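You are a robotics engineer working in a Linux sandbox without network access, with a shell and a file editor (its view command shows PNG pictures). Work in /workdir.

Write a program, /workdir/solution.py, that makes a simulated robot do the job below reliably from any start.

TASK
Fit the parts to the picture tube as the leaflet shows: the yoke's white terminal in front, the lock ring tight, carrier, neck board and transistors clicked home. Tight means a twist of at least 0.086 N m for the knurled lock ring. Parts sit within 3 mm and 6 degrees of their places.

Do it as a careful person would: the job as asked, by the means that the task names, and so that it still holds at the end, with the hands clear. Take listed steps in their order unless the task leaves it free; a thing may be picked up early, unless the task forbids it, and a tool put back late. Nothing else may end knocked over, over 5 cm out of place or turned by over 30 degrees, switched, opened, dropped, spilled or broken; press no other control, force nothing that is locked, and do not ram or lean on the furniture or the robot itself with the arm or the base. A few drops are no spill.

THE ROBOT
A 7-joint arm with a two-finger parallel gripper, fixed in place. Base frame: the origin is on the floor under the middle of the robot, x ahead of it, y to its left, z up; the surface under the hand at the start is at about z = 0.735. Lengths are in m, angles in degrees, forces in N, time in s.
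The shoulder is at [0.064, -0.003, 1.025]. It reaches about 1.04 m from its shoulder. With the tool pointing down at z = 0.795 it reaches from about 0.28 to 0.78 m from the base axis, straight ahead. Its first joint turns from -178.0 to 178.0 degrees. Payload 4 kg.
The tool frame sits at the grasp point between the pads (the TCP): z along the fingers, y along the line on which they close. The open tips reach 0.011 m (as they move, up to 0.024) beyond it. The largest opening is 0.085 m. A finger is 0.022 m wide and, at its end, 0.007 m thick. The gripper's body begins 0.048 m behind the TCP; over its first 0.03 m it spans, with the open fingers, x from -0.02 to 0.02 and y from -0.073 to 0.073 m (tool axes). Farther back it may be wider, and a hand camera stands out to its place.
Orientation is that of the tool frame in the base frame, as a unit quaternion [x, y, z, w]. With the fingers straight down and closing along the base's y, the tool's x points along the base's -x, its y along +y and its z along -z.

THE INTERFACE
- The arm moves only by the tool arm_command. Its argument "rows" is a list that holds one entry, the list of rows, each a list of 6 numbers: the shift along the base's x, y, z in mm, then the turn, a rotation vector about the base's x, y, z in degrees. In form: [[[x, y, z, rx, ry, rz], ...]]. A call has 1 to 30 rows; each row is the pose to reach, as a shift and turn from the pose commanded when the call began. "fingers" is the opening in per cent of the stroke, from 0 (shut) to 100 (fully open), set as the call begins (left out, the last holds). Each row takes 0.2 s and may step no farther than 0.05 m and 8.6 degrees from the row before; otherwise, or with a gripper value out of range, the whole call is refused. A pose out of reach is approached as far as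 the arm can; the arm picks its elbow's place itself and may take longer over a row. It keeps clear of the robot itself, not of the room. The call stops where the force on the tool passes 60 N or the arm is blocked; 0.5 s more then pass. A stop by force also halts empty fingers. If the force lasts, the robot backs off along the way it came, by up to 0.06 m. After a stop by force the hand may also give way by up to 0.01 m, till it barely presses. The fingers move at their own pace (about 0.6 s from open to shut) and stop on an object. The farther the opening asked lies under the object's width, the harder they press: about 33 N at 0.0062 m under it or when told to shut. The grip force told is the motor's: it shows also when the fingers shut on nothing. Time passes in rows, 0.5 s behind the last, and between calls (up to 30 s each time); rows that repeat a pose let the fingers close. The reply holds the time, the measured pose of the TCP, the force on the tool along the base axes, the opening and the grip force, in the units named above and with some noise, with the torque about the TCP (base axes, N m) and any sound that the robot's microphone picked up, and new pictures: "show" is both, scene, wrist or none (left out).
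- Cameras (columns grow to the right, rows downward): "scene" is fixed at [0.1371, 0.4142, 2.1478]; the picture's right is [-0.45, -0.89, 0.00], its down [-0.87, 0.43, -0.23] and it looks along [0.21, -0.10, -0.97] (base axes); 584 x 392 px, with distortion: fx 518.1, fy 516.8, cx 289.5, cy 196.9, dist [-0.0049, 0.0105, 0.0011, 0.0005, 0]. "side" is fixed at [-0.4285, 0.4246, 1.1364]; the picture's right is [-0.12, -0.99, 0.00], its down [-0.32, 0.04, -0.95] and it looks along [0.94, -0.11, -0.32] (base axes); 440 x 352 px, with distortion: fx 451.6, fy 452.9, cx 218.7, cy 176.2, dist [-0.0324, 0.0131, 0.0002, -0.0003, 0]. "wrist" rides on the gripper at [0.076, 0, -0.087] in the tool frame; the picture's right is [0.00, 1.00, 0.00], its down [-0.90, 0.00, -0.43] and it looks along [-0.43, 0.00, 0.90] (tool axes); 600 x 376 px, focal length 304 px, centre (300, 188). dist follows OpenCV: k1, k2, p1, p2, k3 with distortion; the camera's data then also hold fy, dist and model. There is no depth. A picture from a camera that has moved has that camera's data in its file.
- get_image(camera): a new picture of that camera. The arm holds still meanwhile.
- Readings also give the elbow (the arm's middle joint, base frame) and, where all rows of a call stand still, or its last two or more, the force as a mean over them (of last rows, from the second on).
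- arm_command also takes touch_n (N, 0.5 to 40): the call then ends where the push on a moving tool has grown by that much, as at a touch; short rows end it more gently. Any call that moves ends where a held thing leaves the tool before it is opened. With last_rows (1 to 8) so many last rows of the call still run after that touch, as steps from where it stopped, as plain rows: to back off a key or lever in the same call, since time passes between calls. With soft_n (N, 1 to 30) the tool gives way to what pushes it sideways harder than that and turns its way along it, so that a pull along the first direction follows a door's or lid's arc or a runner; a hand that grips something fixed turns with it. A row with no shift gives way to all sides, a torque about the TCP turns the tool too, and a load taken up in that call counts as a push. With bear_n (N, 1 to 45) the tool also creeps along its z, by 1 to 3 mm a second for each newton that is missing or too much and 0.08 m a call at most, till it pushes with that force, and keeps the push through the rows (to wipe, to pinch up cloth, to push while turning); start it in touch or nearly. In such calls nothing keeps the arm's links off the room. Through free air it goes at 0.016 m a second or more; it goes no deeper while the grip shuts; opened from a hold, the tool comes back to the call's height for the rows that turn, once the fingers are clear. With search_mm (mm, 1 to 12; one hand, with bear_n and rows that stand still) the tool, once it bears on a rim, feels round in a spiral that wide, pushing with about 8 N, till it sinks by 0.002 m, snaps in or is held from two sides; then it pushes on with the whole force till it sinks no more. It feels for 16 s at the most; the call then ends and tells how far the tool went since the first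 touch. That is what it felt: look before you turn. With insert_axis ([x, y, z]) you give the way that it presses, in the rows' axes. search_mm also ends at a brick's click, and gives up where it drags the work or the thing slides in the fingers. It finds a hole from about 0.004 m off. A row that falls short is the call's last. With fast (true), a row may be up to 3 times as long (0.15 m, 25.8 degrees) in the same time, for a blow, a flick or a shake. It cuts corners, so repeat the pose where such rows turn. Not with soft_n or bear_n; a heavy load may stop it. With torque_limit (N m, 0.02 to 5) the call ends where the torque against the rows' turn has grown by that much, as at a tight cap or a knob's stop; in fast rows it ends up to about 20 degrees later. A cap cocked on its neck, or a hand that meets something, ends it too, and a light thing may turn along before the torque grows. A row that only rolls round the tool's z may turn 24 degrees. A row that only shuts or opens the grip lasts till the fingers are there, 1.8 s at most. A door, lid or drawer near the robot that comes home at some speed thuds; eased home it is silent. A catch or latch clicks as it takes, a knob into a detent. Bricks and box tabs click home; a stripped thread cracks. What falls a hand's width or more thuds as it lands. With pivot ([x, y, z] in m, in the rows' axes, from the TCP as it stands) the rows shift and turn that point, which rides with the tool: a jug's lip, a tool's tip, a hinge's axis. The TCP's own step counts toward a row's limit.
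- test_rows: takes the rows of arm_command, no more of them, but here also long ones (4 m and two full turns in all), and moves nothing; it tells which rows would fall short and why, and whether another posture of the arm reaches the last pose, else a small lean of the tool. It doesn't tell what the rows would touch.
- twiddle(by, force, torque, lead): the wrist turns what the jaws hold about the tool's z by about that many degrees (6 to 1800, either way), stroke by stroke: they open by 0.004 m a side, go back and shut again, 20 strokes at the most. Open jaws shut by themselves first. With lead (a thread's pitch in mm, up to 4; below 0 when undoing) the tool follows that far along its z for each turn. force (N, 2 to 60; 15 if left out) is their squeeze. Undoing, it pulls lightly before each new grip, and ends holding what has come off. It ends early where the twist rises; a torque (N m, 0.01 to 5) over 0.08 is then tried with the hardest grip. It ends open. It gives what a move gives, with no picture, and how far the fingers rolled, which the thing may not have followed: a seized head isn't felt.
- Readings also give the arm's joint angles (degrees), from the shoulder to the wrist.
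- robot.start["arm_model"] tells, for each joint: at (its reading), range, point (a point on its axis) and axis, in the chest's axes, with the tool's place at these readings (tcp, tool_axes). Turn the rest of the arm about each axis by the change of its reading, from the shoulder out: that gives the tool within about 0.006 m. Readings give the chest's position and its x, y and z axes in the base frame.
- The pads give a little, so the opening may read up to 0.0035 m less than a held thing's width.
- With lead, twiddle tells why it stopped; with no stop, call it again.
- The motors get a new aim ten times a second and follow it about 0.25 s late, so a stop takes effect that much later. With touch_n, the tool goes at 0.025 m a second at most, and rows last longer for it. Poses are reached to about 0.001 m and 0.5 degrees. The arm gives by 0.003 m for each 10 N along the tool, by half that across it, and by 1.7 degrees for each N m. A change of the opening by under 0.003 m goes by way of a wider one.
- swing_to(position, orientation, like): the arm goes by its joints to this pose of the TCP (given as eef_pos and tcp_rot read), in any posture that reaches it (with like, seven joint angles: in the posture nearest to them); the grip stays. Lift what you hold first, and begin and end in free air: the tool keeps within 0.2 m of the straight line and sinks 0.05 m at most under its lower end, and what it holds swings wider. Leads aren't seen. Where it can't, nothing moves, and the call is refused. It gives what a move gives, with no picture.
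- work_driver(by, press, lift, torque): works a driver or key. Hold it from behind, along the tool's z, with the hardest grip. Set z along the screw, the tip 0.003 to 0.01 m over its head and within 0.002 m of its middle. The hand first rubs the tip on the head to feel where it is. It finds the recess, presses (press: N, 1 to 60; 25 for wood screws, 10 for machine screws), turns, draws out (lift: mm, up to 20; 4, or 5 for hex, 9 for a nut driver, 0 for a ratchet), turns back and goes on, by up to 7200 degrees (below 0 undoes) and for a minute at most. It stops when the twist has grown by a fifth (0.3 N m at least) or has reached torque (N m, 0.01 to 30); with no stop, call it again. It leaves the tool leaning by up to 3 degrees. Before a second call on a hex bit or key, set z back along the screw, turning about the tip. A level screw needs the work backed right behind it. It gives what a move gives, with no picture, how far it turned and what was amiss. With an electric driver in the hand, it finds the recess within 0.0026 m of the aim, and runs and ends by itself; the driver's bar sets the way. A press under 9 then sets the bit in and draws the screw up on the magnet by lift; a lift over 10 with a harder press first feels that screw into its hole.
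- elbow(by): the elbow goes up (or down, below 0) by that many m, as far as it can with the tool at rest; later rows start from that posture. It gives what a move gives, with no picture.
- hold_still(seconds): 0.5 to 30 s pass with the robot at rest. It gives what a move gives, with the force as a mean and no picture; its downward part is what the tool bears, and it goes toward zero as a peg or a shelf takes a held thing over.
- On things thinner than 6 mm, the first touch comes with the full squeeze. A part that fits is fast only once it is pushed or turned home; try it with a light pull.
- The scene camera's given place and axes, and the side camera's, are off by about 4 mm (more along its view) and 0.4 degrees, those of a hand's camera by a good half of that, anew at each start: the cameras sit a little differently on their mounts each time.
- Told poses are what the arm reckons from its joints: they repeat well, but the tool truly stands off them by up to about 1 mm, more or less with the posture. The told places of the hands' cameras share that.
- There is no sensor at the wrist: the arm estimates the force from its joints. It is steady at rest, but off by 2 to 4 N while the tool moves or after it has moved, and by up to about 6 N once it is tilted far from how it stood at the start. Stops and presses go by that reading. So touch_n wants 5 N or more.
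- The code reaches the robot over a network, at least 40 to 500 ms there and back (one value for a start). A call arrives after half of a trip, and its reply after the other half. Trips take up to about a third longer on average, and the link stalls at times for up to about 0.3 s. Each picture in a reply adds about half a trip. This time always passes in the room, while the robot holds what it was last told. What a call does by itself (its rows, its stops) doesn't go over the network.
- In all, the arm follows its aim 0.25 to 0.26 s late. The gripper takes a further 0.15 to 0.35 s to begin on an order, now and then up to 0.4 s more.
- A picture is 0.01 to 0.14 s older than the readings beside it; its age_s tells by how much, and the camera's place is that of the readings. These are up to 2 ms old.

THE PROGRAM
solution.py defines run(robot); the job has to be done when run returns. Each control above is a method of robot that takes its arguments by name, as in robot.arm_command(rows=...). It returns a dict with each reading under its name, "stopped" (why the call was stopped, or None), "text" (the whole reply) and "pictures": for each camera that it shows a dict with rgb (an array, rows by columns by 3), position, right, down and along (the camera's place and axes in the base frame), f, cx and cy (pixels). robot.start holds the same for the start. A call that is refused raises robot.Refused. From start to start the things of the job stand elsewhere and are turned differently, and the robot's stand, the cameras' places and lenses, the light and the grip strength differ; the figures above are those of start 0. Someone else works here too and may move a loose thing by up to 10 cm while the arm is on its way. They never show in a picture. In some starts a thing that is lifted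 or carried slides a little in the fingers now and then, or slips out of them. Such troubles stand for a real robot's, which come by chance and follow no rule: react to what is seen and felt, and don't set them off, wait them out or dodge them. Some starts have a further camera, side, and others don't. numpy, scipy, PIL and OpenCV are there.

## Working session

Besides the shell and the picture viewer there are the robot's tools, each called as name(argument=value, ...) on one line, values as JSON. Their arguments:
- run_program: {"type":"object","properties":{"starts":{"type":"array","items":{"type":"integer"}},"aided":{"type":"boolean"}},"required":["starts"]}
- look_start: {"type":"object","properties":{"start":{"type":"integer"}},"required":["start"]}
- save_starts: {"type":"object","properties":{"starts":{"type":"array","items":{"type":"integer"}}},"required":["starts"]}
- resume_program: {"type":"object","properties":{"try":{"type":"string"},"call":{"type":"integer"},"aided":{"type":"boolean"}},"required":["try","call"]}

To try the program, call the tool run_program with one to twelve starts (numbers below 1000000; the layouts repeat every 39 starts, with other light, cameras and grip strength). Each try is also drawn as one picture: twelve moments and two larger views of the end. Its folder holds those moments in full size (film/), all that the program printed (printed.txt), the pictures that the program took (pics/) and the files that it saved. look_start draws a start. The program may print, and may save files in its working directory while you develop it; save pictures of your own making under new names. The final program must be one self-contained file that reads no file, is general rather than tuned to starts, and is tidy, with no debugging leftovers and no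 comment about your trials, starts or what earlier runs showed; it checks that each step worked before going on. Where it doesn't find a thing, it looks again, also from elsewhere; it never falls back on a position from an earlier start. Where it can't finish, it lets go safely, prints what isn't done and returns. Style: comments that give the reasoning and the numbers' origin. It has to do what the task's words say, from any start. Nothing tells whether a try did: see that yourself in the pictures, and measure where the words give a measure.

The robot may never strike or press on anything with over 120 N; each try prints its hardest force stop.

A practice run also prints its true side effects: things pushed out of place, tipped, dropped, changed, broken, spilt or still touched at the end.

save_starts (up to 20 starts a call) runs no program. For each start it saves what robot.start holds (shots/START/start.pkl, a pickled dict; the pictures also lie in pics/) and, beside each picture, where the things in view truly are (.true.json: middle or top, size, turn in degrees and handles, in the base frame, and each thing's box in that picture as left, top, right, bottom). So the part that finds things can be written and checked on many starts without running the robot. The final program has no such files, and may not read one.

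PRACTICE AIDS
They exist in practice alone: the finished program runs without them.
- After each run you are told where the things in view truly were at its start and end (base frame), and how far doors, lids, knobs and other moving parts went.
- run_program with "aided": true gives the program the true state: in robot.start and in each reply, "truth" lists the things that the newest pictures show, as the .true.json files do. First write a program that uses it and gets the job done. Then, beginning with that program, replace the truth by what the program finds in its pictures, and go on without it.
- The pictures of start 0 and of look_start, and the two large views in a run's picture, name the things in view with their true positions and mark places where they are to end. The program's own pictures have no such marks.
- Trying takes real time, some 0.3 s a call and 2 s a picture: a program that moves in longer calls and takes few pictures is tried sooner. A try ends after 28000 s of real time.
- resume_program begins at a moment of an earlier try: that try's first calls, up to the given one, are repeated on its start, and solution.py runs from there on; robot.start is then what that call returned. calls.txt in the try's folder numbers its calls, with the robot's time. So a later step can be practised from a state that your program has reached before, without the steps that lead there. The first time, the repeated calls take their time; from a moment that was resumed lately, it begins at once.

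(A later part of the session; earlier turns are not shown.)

View /workdir/tmp/a.png

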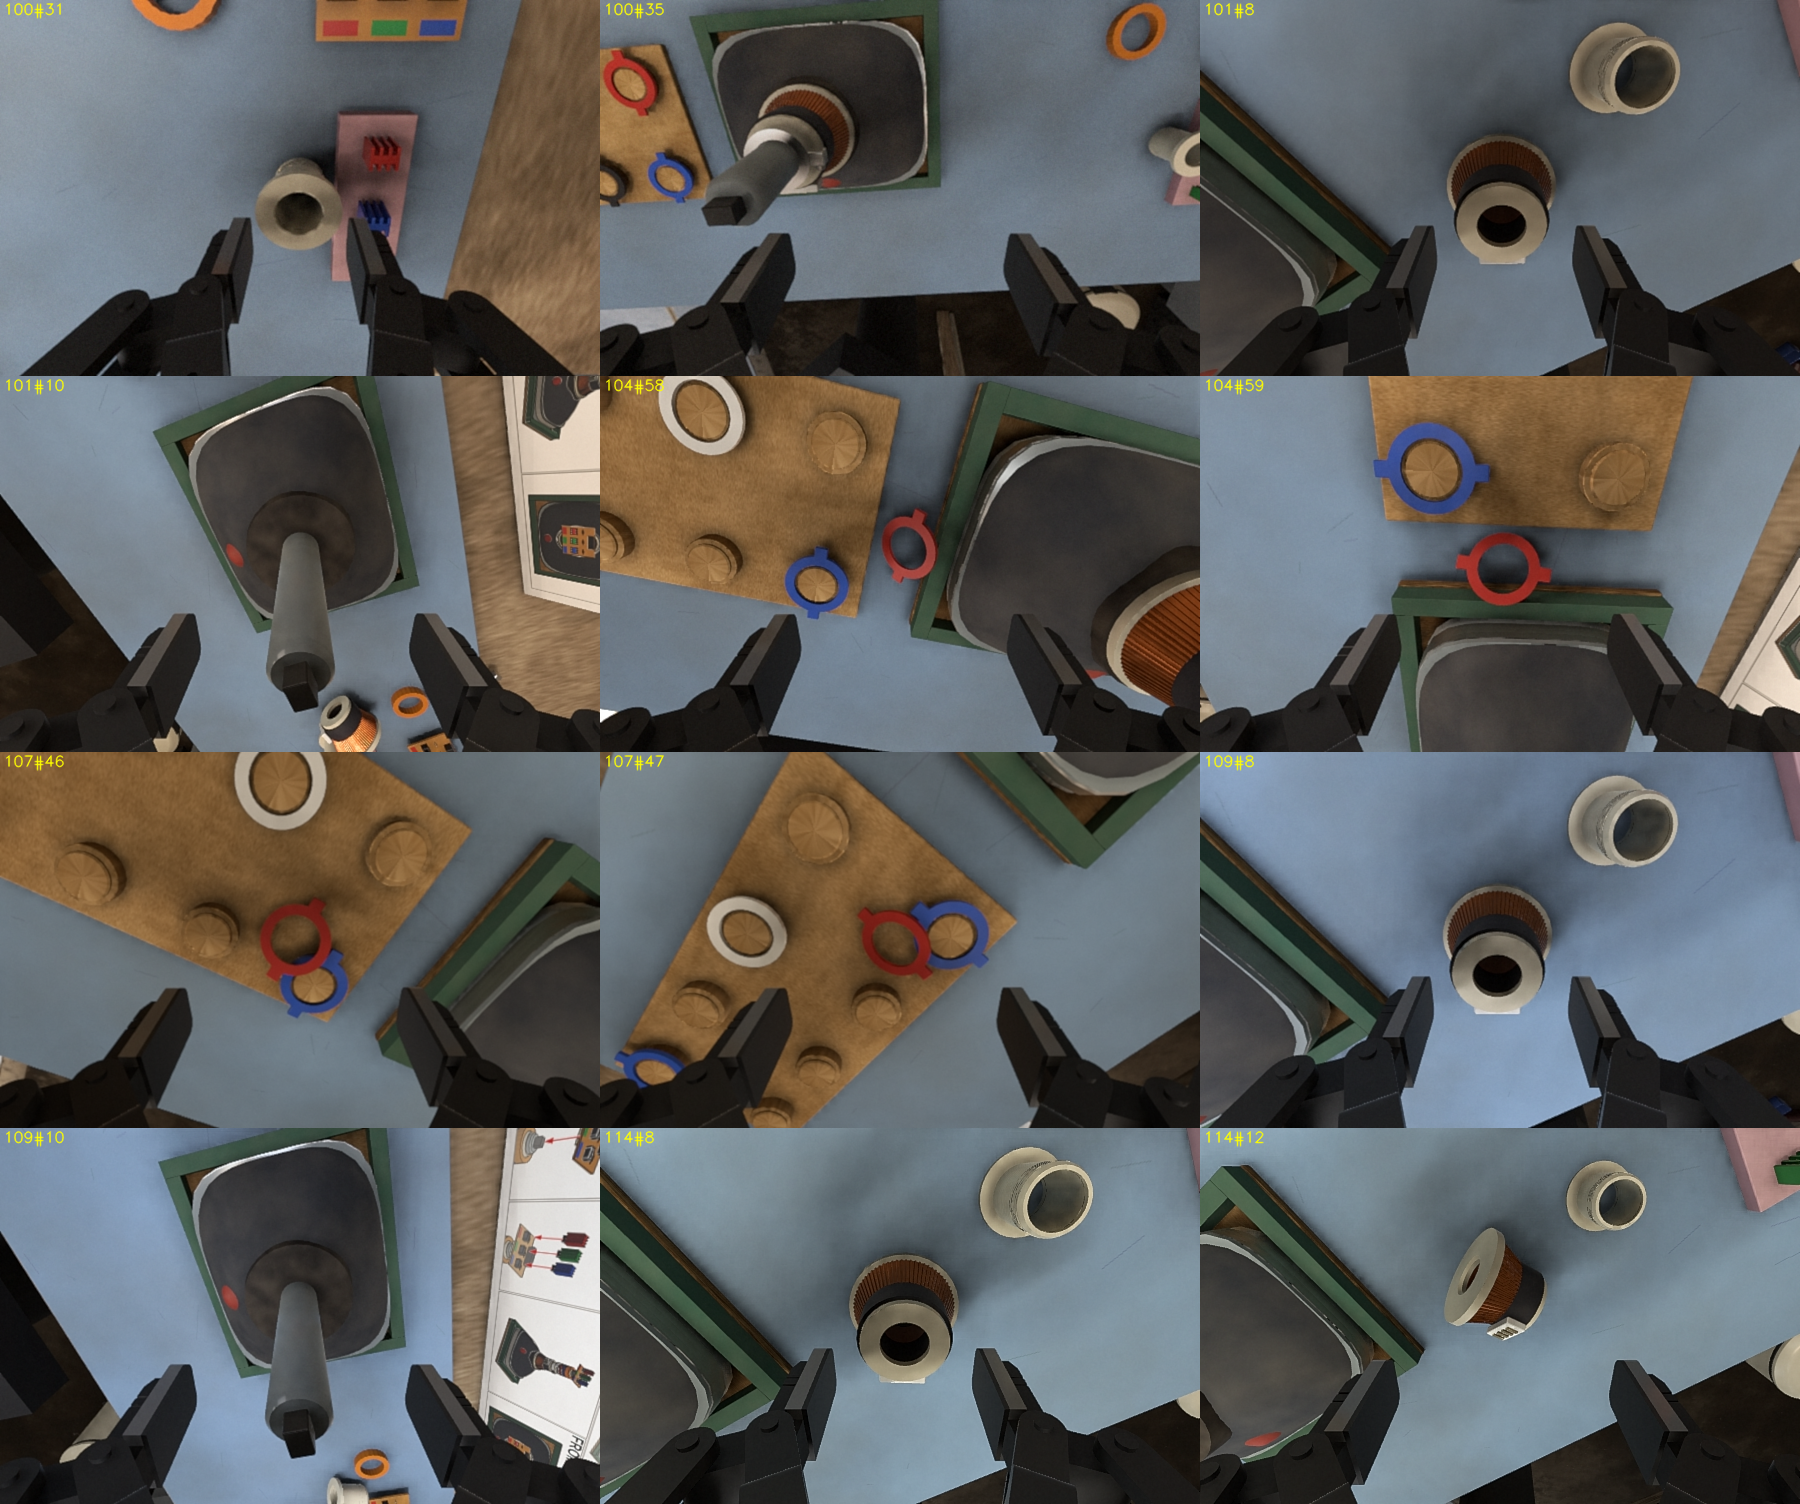

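```bash
cd /workdir; wc -l src/*; cat src/10_base.py src/20_models.py
```

```text
   80 src/10_base.py
  238 src/20_models.py
  438 src/30_vision.py
  212 src/40_arm.py
  612 src/50_job.py
  121 src/dev.py
 1701 total
"""Fit yoke, clamp, carrier, rings, neck board and transistors to the picture tube.

Every part is described as a few boxes and pipes.  Fitting the edges of such a model to the wrist
camera's pictures tells where the part lies, how it sits in the fingers and how it sits on the tube.
Lengths are in mm and angles in degrees; a pose is a 4 x 4 matrix.  The tube's frame has its origin on
the floor under the neck, x to the robot's right and y away from the robot, so "in front" is -y.
"""
from collections import namedtuple
from contextlib import suppress
from dataclasses import dataclass
from functools import cached_property
from itertools import product

import cv2
import numpy as np
from scipy.spatial.transform import Rotation

norm, inv = np.linalg.norm, np.linalg.inv


# ---------------------------------------------------------------------------------------- geometry

def pose(place=(0, 0, 0), turn=(0, 0, 0)):
    """The pose at a place, turned by a rotation vector."""
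    matrix = np.eye(4)
    matrix[:3, :3] = Rotation.from_rotvec(turn, degrees=True).as_matrix()
    matrix[:3, 3] = place
    return matrix


def spin(angle):
    return pose(turn=(0, 0, angle))


def raised(matrix, by):
    return pose((0, 0, by)) @ matrix


def at_least(matrix, height):
    return raised(matrix, max(0, height - matrix[2, 3]))


def turn_of(matrix):
    return Rotation.from_matrix(matrix[:3, :3]).as_rotvec(degrees=True)


def yaw_of(matrix):
    return np.degrees(np.arctan2(matrix[1, 0], matrix[0, 0]))


def tilt_of(matrix):
    return np.degrees(np.arccos(np.clip(matrix[2, 2], -1, 1)))


def alike(one, other):
    """Whether two poses are within 10 mm and 20 degrees of each other."""
    return norm((one - other)[:3, 3]) < 10 and norm(turn_of(one @ inv(other))) < 20


def wrap(angle, period=360):
    return (angle + period / 2) % period - period / 2


def moved(matrix, points):
    return np.asarray(points, float) @ matrix[:3, :3].T + matrix[:3, 3]


def unit(vectors):
    return vectors / (norm(vectors, axis=-1, keepdims=True) + 1e-12)


def steps(half, step):
    """Values a step apart from -half to half, with 0 among them."""
    return np.arange(-(half // step), half // step + 1) * step


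def grid(*axes):
    return np.stack(np.meshgrid(*axes, indexing="ij"), -1).reshape(-1, len(axes)).astype(float)


# ------------------------------------------------------------------------------------------ shapes

# A box has no bore; a pipe stands on the z axis and has one (0 for a rod).  A solid that is not
# sharp only stands in for a curved surface: it hides what is behind it but has no edges to look for.
Solid = namedtuple("Solid", "low high bore colour sharp")


def box(colour, x, y, z, sharp=True):
    """x, y and z are spans; a single number is a span of that half width about 0."""
    low, high = np.array([span if np.ndim(span) else (-span, span) for span in (x, y, z)], float).T
    return Solid(low, high, None, colour, sharp)


def pipe(colour, bore, radius, z, sharp=True):
    return box(colour, radius, radius, z, sharp)._replace(bore=bore)


def chord(eye, rays, radius):
    """How far along each ray it enters and leaves an endless cylinder about the z axis."""
    a = (rays[:, :2] ** 2).sum(1) + 1e-12
    b = rays[:, :2] @ eye[:2]
    square = b * b - a * (eye[:2] @ eye[:2] - radius ** 2)
    half = np.where(square > 0, np.sqrt(np.abs(square)), -1e6)
    return (-b - half) / a, (-b + half) / a


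class Shape:
    """Edges are sampled at this spacing.  From over 250 away, a shape with fine detail looks like its rough one."""

    def __init__(self, *solids, spacing=2.0, rough=None):
        self.solids, self.rough = solids, rough
        self.low = np.min([s.low for s in solids], 0)
        self.high = np.max([s.high for s in solids], 0)
        self.middle, self.size = (self.low + self.high) / 2, (self.high - self.low).max()
        self.spacing = spacing

    def along(self, low, high):
        count = max(1, int((high - low) / self.spacing))
        return low + (np.arange(count) + 0.5) * (high - low) / count

    @cached_property
    def edges(self):
        """Points on all rims and box edges, and the edges' directions there."""
        points, directions = [], []
        for s in (s for s in self.solids if s.sharp):
            ends = np.transpose([s.low, s.high])
            if s.bore is None:
                for axis in range(3):
                    points.append(grid(*[self.along(*ends[k]) if k == axis else ends[k] for k in range(3)]))
                    directions.append(np.tile(np.eye(3)[axis], (len(points[-1]), 1)))
                continue
            for radius, z in product({s.bore, s.high[0]} - {0}, ends[2]):
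                a = self.along(0, 2 * np.pi * radius) / radius
                points.append(np.stack([radius * np.cos(a), radius * np.sin(a), 0 * a + z], 1))
                directions.append(np.stack([-np.sin(a), np.cos(a), 0 * a], 1))
        return np.concatenate(points), np.concatenate(directions)

    def cast(self, eye, rays):
        """For each unit ray: the distance to the first solid, that solid's colour and which face is hit."""
        depth, colour, face = np.full(len(rays), 1e6), np.full(len(rays), "", "U8"), np.zeros(len(rays), int)
        slope = 1 / np.where(np.abs(rays) < 1e-9, 1e-9, rays).T
        for s in self.solids:
            a, b = (s.low - eye)[:, None] * slope, (s.high - eye)[:, None] * slope
            near, far = np.minimum(a, b), np.maximum(a, b)
            if s.bore is not None:
                near[:2], far[:2] = chord(eye, rays, s.high[0])
            enter, side = near.max(0), near.argmax(0)
            if s.bore:
                first, last = chord(eye, rays, s.bore)
                hollow = (first < enter) & (enter < last)
                enter, side = np.where(hollow, last, enter), np.where(hollow, 3, side)
            hit = (enter < far.min(0)) & (enter < depth)
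            depth[hit], colour[hit], face[hit] = enter[hit], s.colour, side[hit]
        return depth, colour, face

    @cached_property
    def body(self):
        """The round solids, without the tab, lug or terminal."""
        return Shape(*[s for s in self.solids if s.bore is not None])

    @cached_property
    def mark(self):
        """Points all through the solids that are not round."""
        return np.concatenate([grid(*np.linspace(s.low, s.high, 5).T) for s in self.solids if s.bore is None])

    def outline(self, eye):
        """The edge points that an eye sees, their directions and their weights.

        An edge shows where two rays that pass just either side of it meet different things.  A crease or
        step within one colour depends on the light, so it counts less.
        """
        if self.rough and norm(eye) > 250:
            return self.rough.outline(eye)
        points, directions = ([part] for part in self.edges)
        distance = norm(eye[:2])
        for s in self.solids:
            if s.sharp and s.bore is not None and distance > s.high[0]:
                for a in np.arctan2(eye[1], eye[0]) + np.arccos(s.high[0] / distance) * np.array([1, -1]):
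                    points.append(grid([s.high[0] * np.cos(a)], [s.high[0] * np.sin(a)], self.along(s.low[2], s.high[2])))
                    directions.append(np.tile([0.0, 0, 1], (len(points[-1]), 1)))
        points, directions = np.concatenate(points), np.concatenate(directions)
        aside = 0.005 * unit(np.cross(directions, points - eye))
        both = self.cast(eye, unit(np.concatenate([points + aside, points - aside]) - eye))
        depth, colour, face = (values.reshape(2, -1) for values in both)
        crease = (face[0] != face[1]) | (np.abs(depth[0] - depth[1]) > 0.8)
        weight = np.where(colour[0] != colour[1], 1.0, 0.6 * crease)
        seen = (weight > 0) & (np.abs(depth - norm(points - eye, axis=1)).min(0) < 1.5)
        return points[seen], directions[seen], weight[seen]

    def patches(self, eye):
        """Points spread over the faces that an eye sees, and their colours."""
        spots = self.low + np.random.default_rng(0).random((500, 3)) * (self.high - self.low)
        rays = unit(spots - eye)
        depth, colour, _ = self.cast(eye, rays)
        hit = colour != ""
        return eye + rays[hit] * depth[hit, None], colour[hit]

    def foot(self, place):
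        """The height of its lowest point at this place."""
        return moved(place, self.edges[0])[:, 2].min()

    def gap(self, points):
        """How far each point is from the nearest solid.  The hand comes from above, so all under a solid is in it."""
        gaps = []
        for s in self.solids:
            out = np.maximum(np.maximum((s.low - points) * [1, 1, 0], points - s.high), 0)
            if s.bore is not None:
                out[:, 0], out[:, 1] = np.maximum(norm(points[:, :2], axis=1) - s.high[0], 0), 0
            gaps.append(norm(out, axis=1))
        return np.min(gaps, 0)


# Heights above the floor and all sizes below were measured in calibrated pictures of the wrist camera.
BENCH, MAT, PEG_BOARD, FOAM, NECK_TOP = 735, 746, 754, 757.6, 951

CRADLE = [box("cradle", 99.4, 82.4, (750.5, 766.4)), box("glass", 84, 68, (766, 790), False)]
NECK = [pipe("glass", 0, 11.3, (838, 939.7)), box("black", 5.35, 3.85, (940, NECK_TOP))]
TUBE = Shape(*CRADLE, *NECK, spacing=3)
MAT_SHAPE = Shape(box("mat", 430, 190, (BENCH, MAT)), spacing=12)
# These three are only there to keep the hand off.
FUNNEL = Shape(box("glass", 84, 68, (766, 800)), box("glass", 62, 52, (800, 820)), pipe("glass", 0, 35, (820, 836)))
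TABLE = Shape(box("wood", 2000, 2000, (0, BENCH)))
LEAFLET = Shape(box("white", 235, (0, 30), (0, 300)))

YOKE = Shape(pipe("cream", 22, 32, (2, 5)),
             *[pipe("copper", 11.5, 28 - 1.2 * k, (5 + 4.7 * k, 9.7 + 4.7 * k), False) for k in range(4)],
             pipe("black", 11.5, 23, (23.7, 42.6)), pipe("cream", 11.5, 21, (42.6, 46)),
             box("white", 12, (-27, -22), (26.5, 39.5)))
CLAMP = Shape(pipe("metal", 11.6, 17, (0, 10)), box("metal", (15, 23.8), 3.3, (0, 10)),
              box("metal", (18.5, 23.5), (-7, -3.3), (2.5, 7.5), False), spacing=1.5)
CARRIER = Shape(pipe("cream", 11.5, 21, (0, 4)), pipe("cream", 11.5, 14.4, (4, 39)), pipe("cream", 11.5, 13.2, (39, 42)))
SPACER = Shape(pipe("white", 15, 20.9, (0, 3)))
LOCK_RING = Shape(pipe("orange", 14.8, 21, (0, 10)))
BOARD = Shape(box("board", 33, 26, (10.4, 12)), pipe("black", 0, 11, (0, 10.4), False),
              box("black", 14.5, (16, 24), (12, 21.3)),
              *[box("black", (x - 6.55, x + 6.55), (-10.1, -1.9), (12, 18.2)) for x in (-22, 0, 22)],
              *[box(colour, (x - 8, x + 8), (-24, -18), (12, 12.1))
                for colour, x in (("red", -22), ("green", 0), ("blue", 22))])


def magnet_ring(colour):
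    return Shape(pipe(colour, 15, 20.8, (0, 3)),
                 *[box(colour, 3.9, y, (0, 3)) for y in ((-27, -20), (20, 27))], spacing=1.5)


def transistor(colour):
    """Four fins on a web, and a plug.  The plug is black, but it seldom shows, so only its edges count."""
    fins = [box(colour, (x - 0.85, x + 0.85), 5.7, (6.2, 26)) for x in np.linspace(-6.15, 6.15, 4)]
    return Shape(*fins, box(colour, 6.15, 2.3, (6.2, 26)), box(colour, 4.5, 1.8, (0.5, 6.2)), spacing=1.5,
                 rough=Shape(box(colour, 6.4, 5, (6, 26)), spacing=1))


# ------------------------------------------------------------------------------------------- parts

# heading: where the camera's side of the hand points in the part's frame (the fingers close across it);
# middle: the x of the point midway between the pads; cost: how much less sure this grip is.
Grip = namedtuple("Grip", "heading width middle cost")


def grips(width, headings, play=(0,), middle=0, cost=0):
    return [Grip(heading + side * off, width, middle, cost + off / 4)
            for heading in headings for off in play for side in ({1, -1} if off else {1})]


@dataclass(eq=False)
class Part:
    name: str
    shape: Shape
    seat: tuple  # where its foot belongs in the tube's frame
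    period: int  # it looks the same after a turn by this much; 0 if round
    grips: list
    tips: tuple  # the fingertips' height over its foot, best first
    level: float = MAT  # the height of its foot as laid out
    holder: Shape = None  # what it is laid out on, if not the mat
    clicks: bool = False
    angular: bool = False
    thread: float = 0  # how far it has to be screwed down

    @property
    def marked(self):
        """Whether it is round but for a mark (a tab, lug or terminal) that alone tells its turn."""
        return self.period and not self.angular

    @property
    def stands(self):
        """Whether it stands upright on the mat; a transistor's plug is too thin for that."""
        return not (self.holder and self.clicks)

    def spread(self, across, along, tilt, turn):
        """A spread for fit; a mark is too small to turn a round part by, which is left to best_turn."""
        return [across, across, along, tilt, tilt, turn if self.angular else 0.01]


def leaflet():
    """The parts in the leaflet's order.  Each shape is drawn the way round that the leaflet shows."""
    all_round = range(0, 360, 15)
    peg = Shape(box("wood", 36, 46, (-18, -10)), pipe("wood", 0, 17, (-10, 3)))
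    foam = Shape(box("foam", 19, 19, (-6, 5.6)))
    # The play of a grip is how far the hand may turn before a pad meets the tab, lug or terminal.
    parts = [Part("yoke", YOKE, (0, 0, 838), 360, grips(46, (90, 270), (0, 15, 30)), (36, 38.5)),
             Part("clamp", CLAMP, (0, 0, 884), 360,
                  grips(34, (0, 180), (0, 12, 24, 36, 48)) + grips(40.8, (90, 270), (0,), 3.4, 25), (1.5, 3.5, 5.5)),
             Part("carrier", CARRIER, (0, 0, 894), 0, grips(28.8, all_round), (27, 31), clicks=True)]
    shapes = {colour: magnet_ring(colour) for colour in ("black", "red", "blue")} | {"white": SPACER}
    for k, colour in enumerate("black black white red red white blue blue".split()):
        name, period, holds = ("spacer", 0, grips(42, all_round)) if colour == "white" \
            else ("magnet ring", 180, grips(42, (90, 270), (0, 12, 24, 36)))
        parts.append(Part(f"{colour} {name}", shapes[colour], (0, 0, 898 + 3 * k), period, holds,
                          (-3.5, -2, 0.8), 764, peg))
    parts.append(Part("lock ring", LOCK_RING, (0, 0, 922), 0, grips(42, all_round), (2, 4), thread=6))
    parts.append(Part("neck board", BOARD, (0, 0, 942), 360, grips(52, (0, 180)) + grips(66, (90, 270), cost=10),
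                      (4, 6), clicks=True, angular=True))
    for colour, x in (("red", -22), ("green", 0), ("blue", 22)):
        parts.append(Part(f"{colour} transistor", transistor(colour), (x, -6, 954.5), 180,
                          grips(12, (0, 180)) + grips(14, (90, 270), cost=10), (12, 7, 15, 3), 752, foam, True, True))
    return parts
```

```bash
cd /workdir; cat src/30_vision.py
```

```text
# ------------------------------------------------------------------------------------------ vision

LIKELY = 0.22  # the least merit taken for a part; one in plain view gets 0.5 to 0.85, a blurred one less
FAINT = 4.0  # the slope, in levels a pixel, at which an edge stands out from the grain of a picture

# Hue as log(red / green) and log(blue / green) with grey at 0, then the range of log brightness.  All are
# taken relative to the mat in the same camera, which cancels the light's and the camera's cast.
COLOURS = {"mat": (-0.14, 0.15, -1.2, 0.3), "cradle": (-0.25, -0.15, -1.8, -0.2), "glass": (0, 0, -1.6, 0),
           "black": (0.04, -0.02, -3, -0.7), "white": (0, 0, -0.9, 1), "cream": (0.02, -0.07, -1.4, 1),
           "metal": (0.04, -0.04, -1.5, 1), "copper": (0.43, -0.33, -2, -0.6), "board": (0.3, -0.47, -1.6, 0),
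           "orange": (0.45, -0.6, -1.8, 0.1), "red": (0.92, -0.07, -2.2, 0), "green": (-0.5, -0.5, -2.4, -0.2),
           "blue": (-0.28, 0.62, -2.2, 0)}


def fingertip(opening):
    """How far the fingertips reach beyond the TCP; the linkage draws them back as it opens."""
    return np.interp(opening, [0, 12, 28, 42, 52, 66, 85], [24.1, 24.3, 23.9, 22.6, 20.6, 17.7, 11.3])


def lookup(image, pixels):
    """The image's values at any array of pixels, interpolated; 0 outside."""
    flat = np.asarray(pixels, np.float32).reshape(-1, 2)
    padded = np.resize(flat, (len(flat) // 512 + 1, 512, 2))
    values = cv2.remap(image, padded, None, cv2.INTER_LINEAR).reshape(-1, *image.shape[2:])
    return values[:len(flat)].reshape(*np.shape(pixels)[:-1], *image.shape[2:])


class Lens:
    """What is learnt about the wrist camera: how it sits off its told place, and its colour cast."""

    def __init__(self):
        self.offset = np.eye(4)
        self.mat_colour = np.array([105.0, 120, 135])


class View:
    """One picture of the wrist camera."""

    def __init__(self, picture, tool, opening, lens):
        self.rgb, self.focal = picture["rgb"], picture["f"]
        self.centre = np.array([picture["cx"], picture["cy"]]) - 0.5  # pixel middles lie at half numbers
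        axes = np.stack([picture["right"], picture["down"], picture["along"]], 1)
        self.told = pose(np.array(picture["position"]) * 1000, Rotation.from_matrix(axes).as_rotvec(degrees=True))
        self.tool, self.opening, self.lens = tool, opening, lens
        self.maps = {}

    @property
    def camera(self):
        return self.told @ self.lens.offset

    def pixels(self, points):
        camera = self.camera
        local = (points - camera[:3, 3]) @ camera[:3, :3]
        return local[..., :2] / np.maximum(local[..., 2:], 1) * self.focal + self.centre

    def on_level(self, pixels, height):
        """Where the rays through these pixels meet a level plane."""
        camera = self.camera
        rays = np.insert((pixels - self.centre) / self.focal, 2, 1, axis=-1) @ camera[:3, :3].T
        return camera[:3, 3] + rays * (height - camera[2, 3]) / np.minimum(rays[..., 2:], -1e-3)

    def eye(self, place):
        return moved(inv(place), self.camera[:3, 3])

    @cached_property
    def smooth(self):
        # The root evens out the contrast of edges in light and in shade.
        return cv2.GaussianBlur(16 * np.sqrt(self.rgb.astype(np.float32) + 4), (0, 0), 0.7)

    @cached_property
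    def tones(self):
        """Each pixel's hue and brightness, in the measure of COLOURS."""
        logs = np.log((cv2.GaussianBlur(self.rgb, (0, 0), 0.7) + 10.0) / (self.lens.mat_colour + 10))
        return np.dstack([logs[..., ::2] - logs[..., 1:2] + COLOURS["mat"][:2], logs.mean(2)])

    @cached_property
    def fingers(self):
        """A mask of the fingers, their links and the picture's margin."""
        mask = np.ones(self.rgb.shape[:2], np.uint8)
        mask[3:-3, 3:-3] = 0
        half, tip = self.opening / 2, fingertip(self.opening)
        for side in (1, -1):
            pad = grid([-11.5, 11.5], [half - 1, half + 8], [tip + 1, tip - 38])
            links = np.concatenate([grid([-14, 14], [half - 1, half + 20], [tip - 36]), grid([-20, 20], [8, 73], [-48])])
            back = grid([-11.5, 11.5], [half + 8, half + 15], [tip - 22, tip - 38])
            for corners in (np.concatenate([pad, back]), links):
                pixels = self.pixels(moved(self.tool, corners * [1, side, 1]))
                cv2.fillConvexPoly(mask, cv2.convexHull(np.round(pixels).astype(np.int32)), 1)
        return 1 - mask.astype(np.float32)

    @cached_property
    def slopes(self):
        """At each pixel the cosine and sine of twice the slope's direction, faded where there is no clear edge."""
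        dx, dy = (cv2.Sobel(self.smooth, -1, *order) / 8 for order in ((1, 0), (0, 1)))
        xx, yy, xy = (cv2.GaussianBlur((a * b).sum(2), (0, 0), 0.6) for a, b in ((dx, dx), (dy, dy), (dx, dy)))
        return np.dstack([xx - yy, 2 * xy]) / (xx + yy + FAINT ** 2)[..., None]

    def grain(self, pixels, normals, blur):
        """From 1 where a clear edge runs across the normal to -1 where one runs along it."""
        if blur not in self.maps:
            self.maps[blur] = cv2.GaussianBlur(self.slopes, (0, 0), blur + 0.01)
        x, y = normals.T
        return (lookup(self.maps[blur], pixels) * np.stack([x * x - y * y, 2 * x * y], 1)).sum(-1)

    def likeness(self, colour):
        """A map of how well each pixel suits a colour (0 to 1); shade and gloss change its strength, not its hue."""
        if colour not in self.maps:
            *hue, darkest, brightest = COLOURS[colour]
            hue, chroma, light = np.array(hue), self.tones[..., :2], self.tones[..., 2]
            strength = np.clip(chroma @ hue / (hue @ hue + 1e-6), 0.6, 1.5)
            off = norm(chroma - strength[..., None] * hue, axis=2) / (0.1 + 0.1 * norm(hue))
            beyond = np.maximum(np.maximum(darkest - light, light - brightest), 0) / 0.2
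            suits = np.exp(-(off ** 2 + beyond ** 2) / 2).astype(np.float32)
            if colour != "mat":  # the mat is half way to blue and to grey: what suits it better counts less
                suits *= np.minimum(suits / (self.likeness("mat") + 1e-3), 1) ** 2
            self.maps[colour] = suits
        return self.maps[colour]

    def shows(self, points, others=()):
        """Which points are in the picture and hidden neither by the hand nor by other (shape, place) pairs."""
        pixels = self.pixels(points)
        inside = ((pixels > 3) & (pixels < np.array(self.rgb.shape[1::-1]) - 4)).all(-1)
        local = moved(inv(self.tool), points)
        # The camera looks in between the pads, so they never hide what lies between them.
        between = (np.abs(local[:, 1]) < self.opening / 2 + 0.5) & (local[:, 2] > -15) & (local[:, 0] > -35)
        seen = inside & (between | (lookup(self.fingers, pixels) > 0.5))
        for shape, place in others:
            eye = self.eye(place)
            rays = moved(inv(place), points) - eye
            seen &= shape.cast(eye, unit(rays))[0] > norm(rays, axis=1) - 0.3
        return seen

    def outline(self, shape, place, others=()):
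        """The shape's visible edge points (in its own frame), their weights and the edges' normals in the picture."""
        points, directions, weights = shape.outline(self.eye(place))
        seen = self.shows(moved(place, points), others)
        points, directions = points[seen], directions[seen]
        run = self.pixels(moved(place, points + directions)) - self.pixels(moved(place, points - directions))
        # Points crowd where an edge is seen end-on or several line up.  So each is weighed by the length that it
        # stands for, and a patch of the picture as wide as their spacing holds a weight of 1.5 at most.
        scale = self.focal / norm(self.eye(place) - shape.middle)
        weights = weights[seen] * np.minimum(norm(run, axis=1) / (2 * scale), 1)
        patch = np.unique(np.round(self.pixels(moved(place, points)) / (scale * shape.spacing)) @ [1, 1e4], return_inverse=True)[1]
        return points, weights / np.maximum(np.bincount(patch, weights)[patch] / 1.5, 1), unit(run)[:, ::-1] * [1, -1]

    def nearest_edges(self, pixels, normals, reach):
        """How far along each normal the nearest clear edge lies, and how clear it is (0 to 1)."""
        offsets = steps(reach + 1, 0.5)
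        line = pixels[:, None] + offsets[:, None] * normals[:, None]
        along = normals[:, None, ::-1] * [1, -1]
        profile = sum(lookup(self.smooth, line + k * along) for k in (-1, 0, 1)) / 3
        slope, offsets = norm(profile[:, 2:] - profile[:, :-2], axis=2), offsets[2:-2]
        before, here, after = slope[:, :-2], slope[:, 1:-1], slope[:, 2:]
        clear = here ** 2 / (here ** 2 + FAINT ** 2) * ((here >= before) & (here > after))
        best = np.arange(len(pixels)), (clear * here ** 0.25 * np.exp(-(offsets / reach) ** 2)).argmax(1)
        top = 0.25 * (before - after)[best] / np.minimum((before - 2 * here + after)[best], -1e-6)
        return offsets[best[1]] + np.clip(top, -0.25, 0.25), clear[best]


def solve(misses, spread, start):
    """Robust least squares: misses(x) gives (pixel misses, weights, scale); x is drawn to 0 within its spread."""
    x = start.copy()
    nudges = np.eye(len(x)) * 0.01
    for _ in range(3):
        miss, weight, scale = misses(x)
        slopes = np.stack([(misses(x + nudge)[0] - miss) / 0.01 for nudge in nudges], 1)
        # Neighbouring edge points err together, so each counts as if it were good to about 1 px.
        weighted = slopes.T * (weight / (1 + (miss / scale) ** 2) ** 2)
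        x -= np.linalg.solve(weighted @ slopes + np.diag(spread ** -2.0), weighted @ miss + x / spread ** 2)
    return x


def fit(views, shape, start, spread, others=(), reaches=(3, 2, 1.5, 1.5), loose_lens=False):
    """The place near start at which the shape's edges fall on the views' edges.

    spread tells how far it may shift (x, y, z) and turn (x, y, z) in its own frame.  With loose_lens the
    camera's offset is fitted too, within 4 mm and 0.5 degrees: twice what its told place is off by.
    """
    lens, first = views[0].lens, views[0].lens.offset
    spread = np.array([*spread, *([4, 4, 4, 0.5, 0.5, 0.5] if loose_lens else [])], float)
    pivot, x = pose(shape.middle), np.zeros(len(spread))

    def place_at(x):
        if loose_lens:
            lens.offset = first @ pose(x[6:9], x[9:])
        return start @ pivot @ pose(x[:3], x[3:6]) @ inv(pivot)

    for reach in reaches:
        place, matches, weights = place_at(x), [], []
        for view in views:
            points, weight, normals = view.outline(shape, place, others)
            pixels = view.pixels(moved(place, points))
            off, clear = view.nearest_edges(pixels, normals, reach)
            matches.append((view, points, pixels + off[:, None] * normals, normals))
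            weights.append(weight * clear)

        def misses(x):
            place = place_at(x)
            miss = [((view.pixels(moved(place, points)) - target) * normals).sum(1)
                    for view, points, target, normals in matches]
            return np.concatenate(miss), np.concatenate(weights), 0.6 * reach

        x = solve(misses, spread, x)
    return place_at(x)


def support(views, shape, place, others=()):
    """The weight of the shape's edge points that meet an edge in the views, and the weight of all that show."""
    met = shown = 0
    for view in views:
        points, weights, normals = view.outline(shape, place, others)
        pixels = view.pixels(moved(place, points))
        off, clear = view.nearest_edges(pixels, normals, 1.5)
        met += weights @ (np.exp(-(off / 0.9) ** 2) * np.sqrt(clear * np.maximum(view.grain(pixels, normals, 0), 0)))
        shown += weights.sum()
    return met, shown


def tint(view, shape, place, shifts, others=()):
    """How well the picture's colours suit the shape (0 to 1), for each shift of its place."""
    points, colours = shape.patches(view.eye(place))
    points = moved(place, points)
    seen = view.shows(points, others)
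    shares = [lookup(view.likeness(colour), view.pixels(points[seen & (colours == colour)][:40] + shifts[:, None])).mean(1)
              for colour in sorted(set(colours[seen]))]
    return np.mean(shares, 0) if shares else np.zeros(len(shifts))


def merit(views, shape, place, others=()):
    """How sure it is (0 to 1) that the shape is at this place: it needs both its edges and its colours."""
    met, shown = support(views, shape, place, others)
    colour = np.mean([tint(view, shape, place, np.zeros((1, 3)), others)[0] for view in views])
    # The 10 keeps a sliver that shows beside a finger from passing for the whole part.
    return met / (shown + 10) * min(0.1 + 1.5 * colour, 1)


def scan(view, shape, seeds, shifts, step, others=()):
    """Tries every seed pose at every shift (a grid with this step); gives each seed's best place, best first."""
    found = []
    for seed in seeds:
        points, weights, normals = view.outline(shape, seed, others)
        if len(points) < 12:
            continue
        some = slice(None, None, len(points) // 200 + 1)
        blur = round(0.4 * step * view.focal / norm(view.eye(seed) - shape.middle))
        edges = view.grain(view.pixels(moved(seed, points[some]) + shifts[:, None]), normals[some], blur)
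        score = edges @ weights[some] / (weights[some].sum() + 10) + 0.3 * tint(view, shape, seed, shifts, others)
        found.append((score.max(), pose(shifts[score.argmax()]) @ seed))
    return [place for _, place in sorted(found, key=lambda entry: -entry[0])]


def best_fit(views, shape, starts, spread, others=()):
    """Fits from each start; gives the best place and its merit."""
    places = [fit(views, shape, start, spread, others) for start in starts]
    return max(((place, merit(views, shape, place, others)) for place in places),
               key=lambda entry: entry[1], default=(None, 0))


def calibrate(views, tube):
    """Finds the camera's offset and gives the tube's place, from views of it between which the hand has turned.

    Each view alone has the tube displaced by that offset, which turns with the hand while the tube stays.
    """
    shifts = grid(steps(18, 1.5), steps(18, 1.5), [0])
    seen = [fit([view], TUBE, scan(view, TUBE, [tube], shifts, 1.5)[0], [3, 3, 5, 0.01, 0.01, 1], (), (5, 4, 3, 2)) for view in views]
    terms = np.vstack([np.hstack([np.eye(3, 2), -view.told[:3, :3]]) for view in views])
    x, y, *offset = np.linalg.lstsq(terms, np.concatenate([place[:3, 3] for place in seen]), rcond=None)[0]
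    views[0].lens.offset = pose(offset)
    start = pose((x, y, 0), (0, 0, yaw_of(tube)))
    return fit(views, TUBE, start, [3, 3, 0.01, 0.01, 0.01, 2], (), (4, 3, 2, 2, 1.5, 1.5), True)


def mark_of(view, shape, place, others):
    """The outline of what stands out from the shape's round body."""
    outline = view.outline(shape, place, others)
    return [values[shape.body.gap(outline[0]) > 0.3] for values in outline]


def best_turn(views, part, place, half, others):
    """Turns a marked part about its axis, by half at most, to where the views best bear out its mark.

    Gives that place, and its lead over any clearly different turn (a mark in plain view leads by 4 or more).
    """
    shape, sectors, fine = part.shape, steps(half, 12), np.arange(-6, 6)
    angles, evidence = sectors[:, None] + fine, np.zeros((len(sectors), len(fine)))
    turns = np.array([spin(angle)[:3, :3].T for angle in fine])
    for view, (k, sector) in product(views, enumerate(sectors)):
        turned = place @ spin(sector)
        points, weights, normals = mark_of(view, shape, turned, others)
        faces = shape.patches(view.eye(turned))[0]
        faces = faces[(shape.body.gap(faces) > 0.3) & view.shows(moved(turned, faces), others)]
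        if len(points):
            pixels = view.pixels(moved(turned, points @ turns))
            # An edge that a turn only slides along itself could as well be a rim of something else.
            telling = 0.3 + np.abs((unit(pixels[-1] - pixels[0]) * normals).sum(1))
            colour = lookup(view.likeness(shape.solids[-1].colour), view.pixels(moved(turned, faces @ turns))).mean(1) \
                if len(faces) else 1
            evidence[k] += view.grain(pixels, normals, 0.7) @ (weights * telling) * np.minimum(0.2 + 1.3 * colour, 1)
    evidence -= np.minimum(np.abs(angles) / 6, 2)  # where little shows, the turn that was expected wins
    best = angles.flat[evidence.argmax()]
    return place @ spin(best), evidence.max() - evidence[np.abs(wrap(angles - best, part.period)) > 12].max()


def sightings(view, part, possible):
    """The possible spots where edges in all of the part's colours come thickest, best first."""
    shape, (rows, columns) = part.shape, view.fingers.shape
    spots = view.on_level(grid(range(rows), range(columns))[:, ::-1], part.level + shape.middle[2]).reshape(rows, columns, 3)
    edges = norm(view.slopes, axis=2) * view.fingers * possible(spots)
    size = 0.3 * shape.size * view.focal / (view.camera[2, 3] - part.level)
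    shares = [cv2.GaussianBlur(view.likeness(colour) * edges, (0, 0), size) for colour in {s.colour for s in shape.solids}]
    density = np.prod(shares, 0) ** (1 / len(shares))
    peaks = (density == cv2.dilate(density, np.ones((int(4 * size),) * 2))) & (density > 0.005)
    return spots[peaks][np.argsort(-density[peaks])]


def attitudes(part, tilt):
    """The ways that the part can lie at this tilt, near enough to each other for a fit to take over."""
    if not tilt:
        return [spin(yaw) for yaw in (range(0, part.period, 15) if part.angular else [0])]
    sides = range(0, part.period, 90) if part.angular else [0]
    return [spin(way) @ pose(turn=(tilt, 0, 0)) @ spin(side) for side in sides
            for way in range(0, 360, 15 if part.angular or tilt > 45 else 30)]


def as_laid_out(part, place):
    return tilt_of(place) < 1 and abs(place[2, 3] - part.level) < 2


def locate(views, part, guess, reach, tilts, others):
    """Looks for a loose part within reach of a guess at its place; gives its place and the merit of that.

    The last view is searched and all are fitted.  One view leaves height and tilt unsure, so a place other
    than upright on the part's own level has to earn its keep: its merit is docked.
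    """
    view, shape, step = views[-1], part.shape, max(1.5, reach / 10)
    shifts, pixel = grid(steps(reach, step), steps(reach, step), [0]), view.pixels(moved(guess, shape.middle))

    def starts(tilt, level=MAT):
        seeds = []
        for attitude in (spin(yaw_of(guess)) @ way for way in attitudes(part, tilt)):
            middle = moved(attitude, shape.middle)
            height = level + middle[2] - shape.foot(attitude) if tilt > 45 else level + shape.middle[2] * (not tilt)
            seeds.append(pose(view.on_level(pixel, height) - middle) @ attitude)
        rough = scan(view, shape, seeds, shifts, step, others)[:4 if tilt else 2]
        return scan(view, shape, rough, shifts / 5, step / 5, others) if reach > 15 else rough

    def consider(places, spread, docked):
        place, score = best_fit(views, shape, places, spread, others)
        if score > LIKELY and part.marked:
            turned, _ = best_turn(views, part, place, part.period / 2, others)
            place, score = best_fit(views, shape, [turned], spread, others)
        return place, score - docked

    upright, loose = part.spread(3, 0.3, 0.01, 5), part.spread(4, 5, 8, 8)
    options = [consider(starts(0, part.level), upright, 0)]
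    place, score = options[0]
    if score > 0.6 or not tilts:
        return place, score
    if part.stands:
        levels = {BENCH, MAT, PEG_BOARD if part.holder else MAT} - {part.level}
        options += [consider(starts(0, level), upright, 0.04 / len(views)) for level in levels]
    for places in [[guess] + [place] * (place is not None), *map(starts, tilts)]:
        options.append(consider(places, loose, 0.1 / len(views)))
    place, score = max(options, key=lambda option: option[1])
    if score > LIKELY and tilt_of(place) > 45:  # what lies on its side touches the ground, which is known better
        lift = min((level - shape.foot(place) for level in (BENCH, MAT, PEG_BOARD, FOAM)), key=abs)
        place = raised(place, lift * (abs(lift) < 2.5))
    return place, score


def census(views, parts, tilts, others, possible):
    """Gives a place for each part found in the views; tilts(part) and possible(spots) tell where to look."""
    leads, finds = [], []
    for part, view in product({part.shape: part for part in parts}.values(), views):
        leads += [(rank, part, view, spot) for rank, spot in enumerate(sightings(view, part, possible)[:7])]

    def share_out(least):
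        """Each part takes the best find of its shape that no better find has claimed the spot of."""
        places, spots = {}, []
        for score, shape, place in sorted(finds, key=lambda find: -find[0]):
            spot = moved(place, shape.middle)
            takers = [part for part in parts if part.shape is shape and part not in places]
            if takers and score > least and all(norm((spot - other)[:2]) > 22 for other in spots):
                places[takers[0]] = place
                spots.append(spot)
        return places, spots

    # One ring-shaped part can pass for another up to a merit of 0.65, and more easily if it may be tilted.
    # So all that stand upright claim their spots first, and only the rest is looked for at a tilt.
    for tilted, enough in ((False, 0.7), (True, 0.42)):
        for _, part, view, spot in sorted(leads, key=lambda lead: lead[0]):
            places, spots = share_out(enough)
            if all(norm((spot - other)[:2]) > 25 for other in spots) \
                    and any(twin.shape is part.shape and twin not in places for twin in parts):
                place, score = locate([view], part, pose(spot - part.shape.middle), 30, tilts(part) if tilted else [], others)
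                if score > LIKELY and possible(moved(place, part.shape.middle)):
                    finds.append((score, part.shape, place))
    return share_out(LIKELY)[0]


def find_mat(picture):
    """The mat's rough place from the overhead camera, and how clearly it stands out.

    The mat is the one large oblong that is bluer than the wood round it.
    """
    cell = 5
    span = steps(1000, cell)
    axes = np.stack([picture["right"], picture["down"], picture["along"]])
    local = (grid(span + 400, span, [MAT]) - np.array(picture["position"]) * 1000) @ axes.T
    matrix = np.array([[picture["f"], 0, picture["cx"]], [0, picture.get("fy", picture["f"]), picture["cy"]], [0, 0, 1]])
    pixels = cv2.projectPoints(local, np.zeros(3), np.zeros(3), matrix, np.array(picture.get("dist", [0] * 5), float))[0]
    rgb = lookup(picture["rgb"].astype(np.float32), pixels.reshape(len(span), len(span), 2)) + 20
    blue = np.clip(np.log(rgb[..., 2] / rgb[..., 0]), -0.25, 0.25)
    sizes = [np.round(2 * MAT_SHAPE.high[1::-1] / cell).astype(int) + 12 * k for k in (-1, 0, 1)]
    best = (-np.inf,)
    for yaw in range(-90, 90, 2):
        level = cv2.warpAffine(blue, cv2.getRotationMatrix2D((len(span) // 2,) * 2, -yaw, 1), blue.shape)
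        sums = np.diff([cv2.boxFilter(level, -1, tuple(size), normalize=False) for size in sizes], axis=0)
        inside, outside = sums / np.diff(np.prod(sizes, 1))[:, None, None]  # two bands along the mat's edge
        i, j = np.unravel_index((inside - outside).argmax(), blue.shape)
        best = max(best, (inside[i, j] - outside[i, j], yaw, span[i], span[j]))
    contrast, yaw, x, y = best
    place = pose((400, 0, 0), (0, 0, yaw)) @ pose((x, y, 0))
    return place @ spin(180 * (place[:2, 3] @ place[:2, 1] < 0)), contrast


def find_leaflet(views, mat):
    """The middle of the leaflet's foot: the line behind the mat, 420 long, at which bare bench turns to white paper."""
    def contrast(foot, half):
        spots = moved(foot, grid(steps(half, 10), [-4, 4], [0]))
        white = np.max([lookup(view.likeness("white"), view.pixels(spots)) for view in views], 0)
        return white[1::2].sum() - white[::2].sum()

    lines = (mat @ pose((0, across, BENCH), (0, 0, yaw)) for across, yaw in product(range(210, 300, 2), steps(12, 1)))
    line = max(lines, key=lambda foot: contrast(foot, 400))
    return max((line @ pose((along, 0, 0)) for along in steps(250, 10)), key=lambda foot: contrast(foot, 210))
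```

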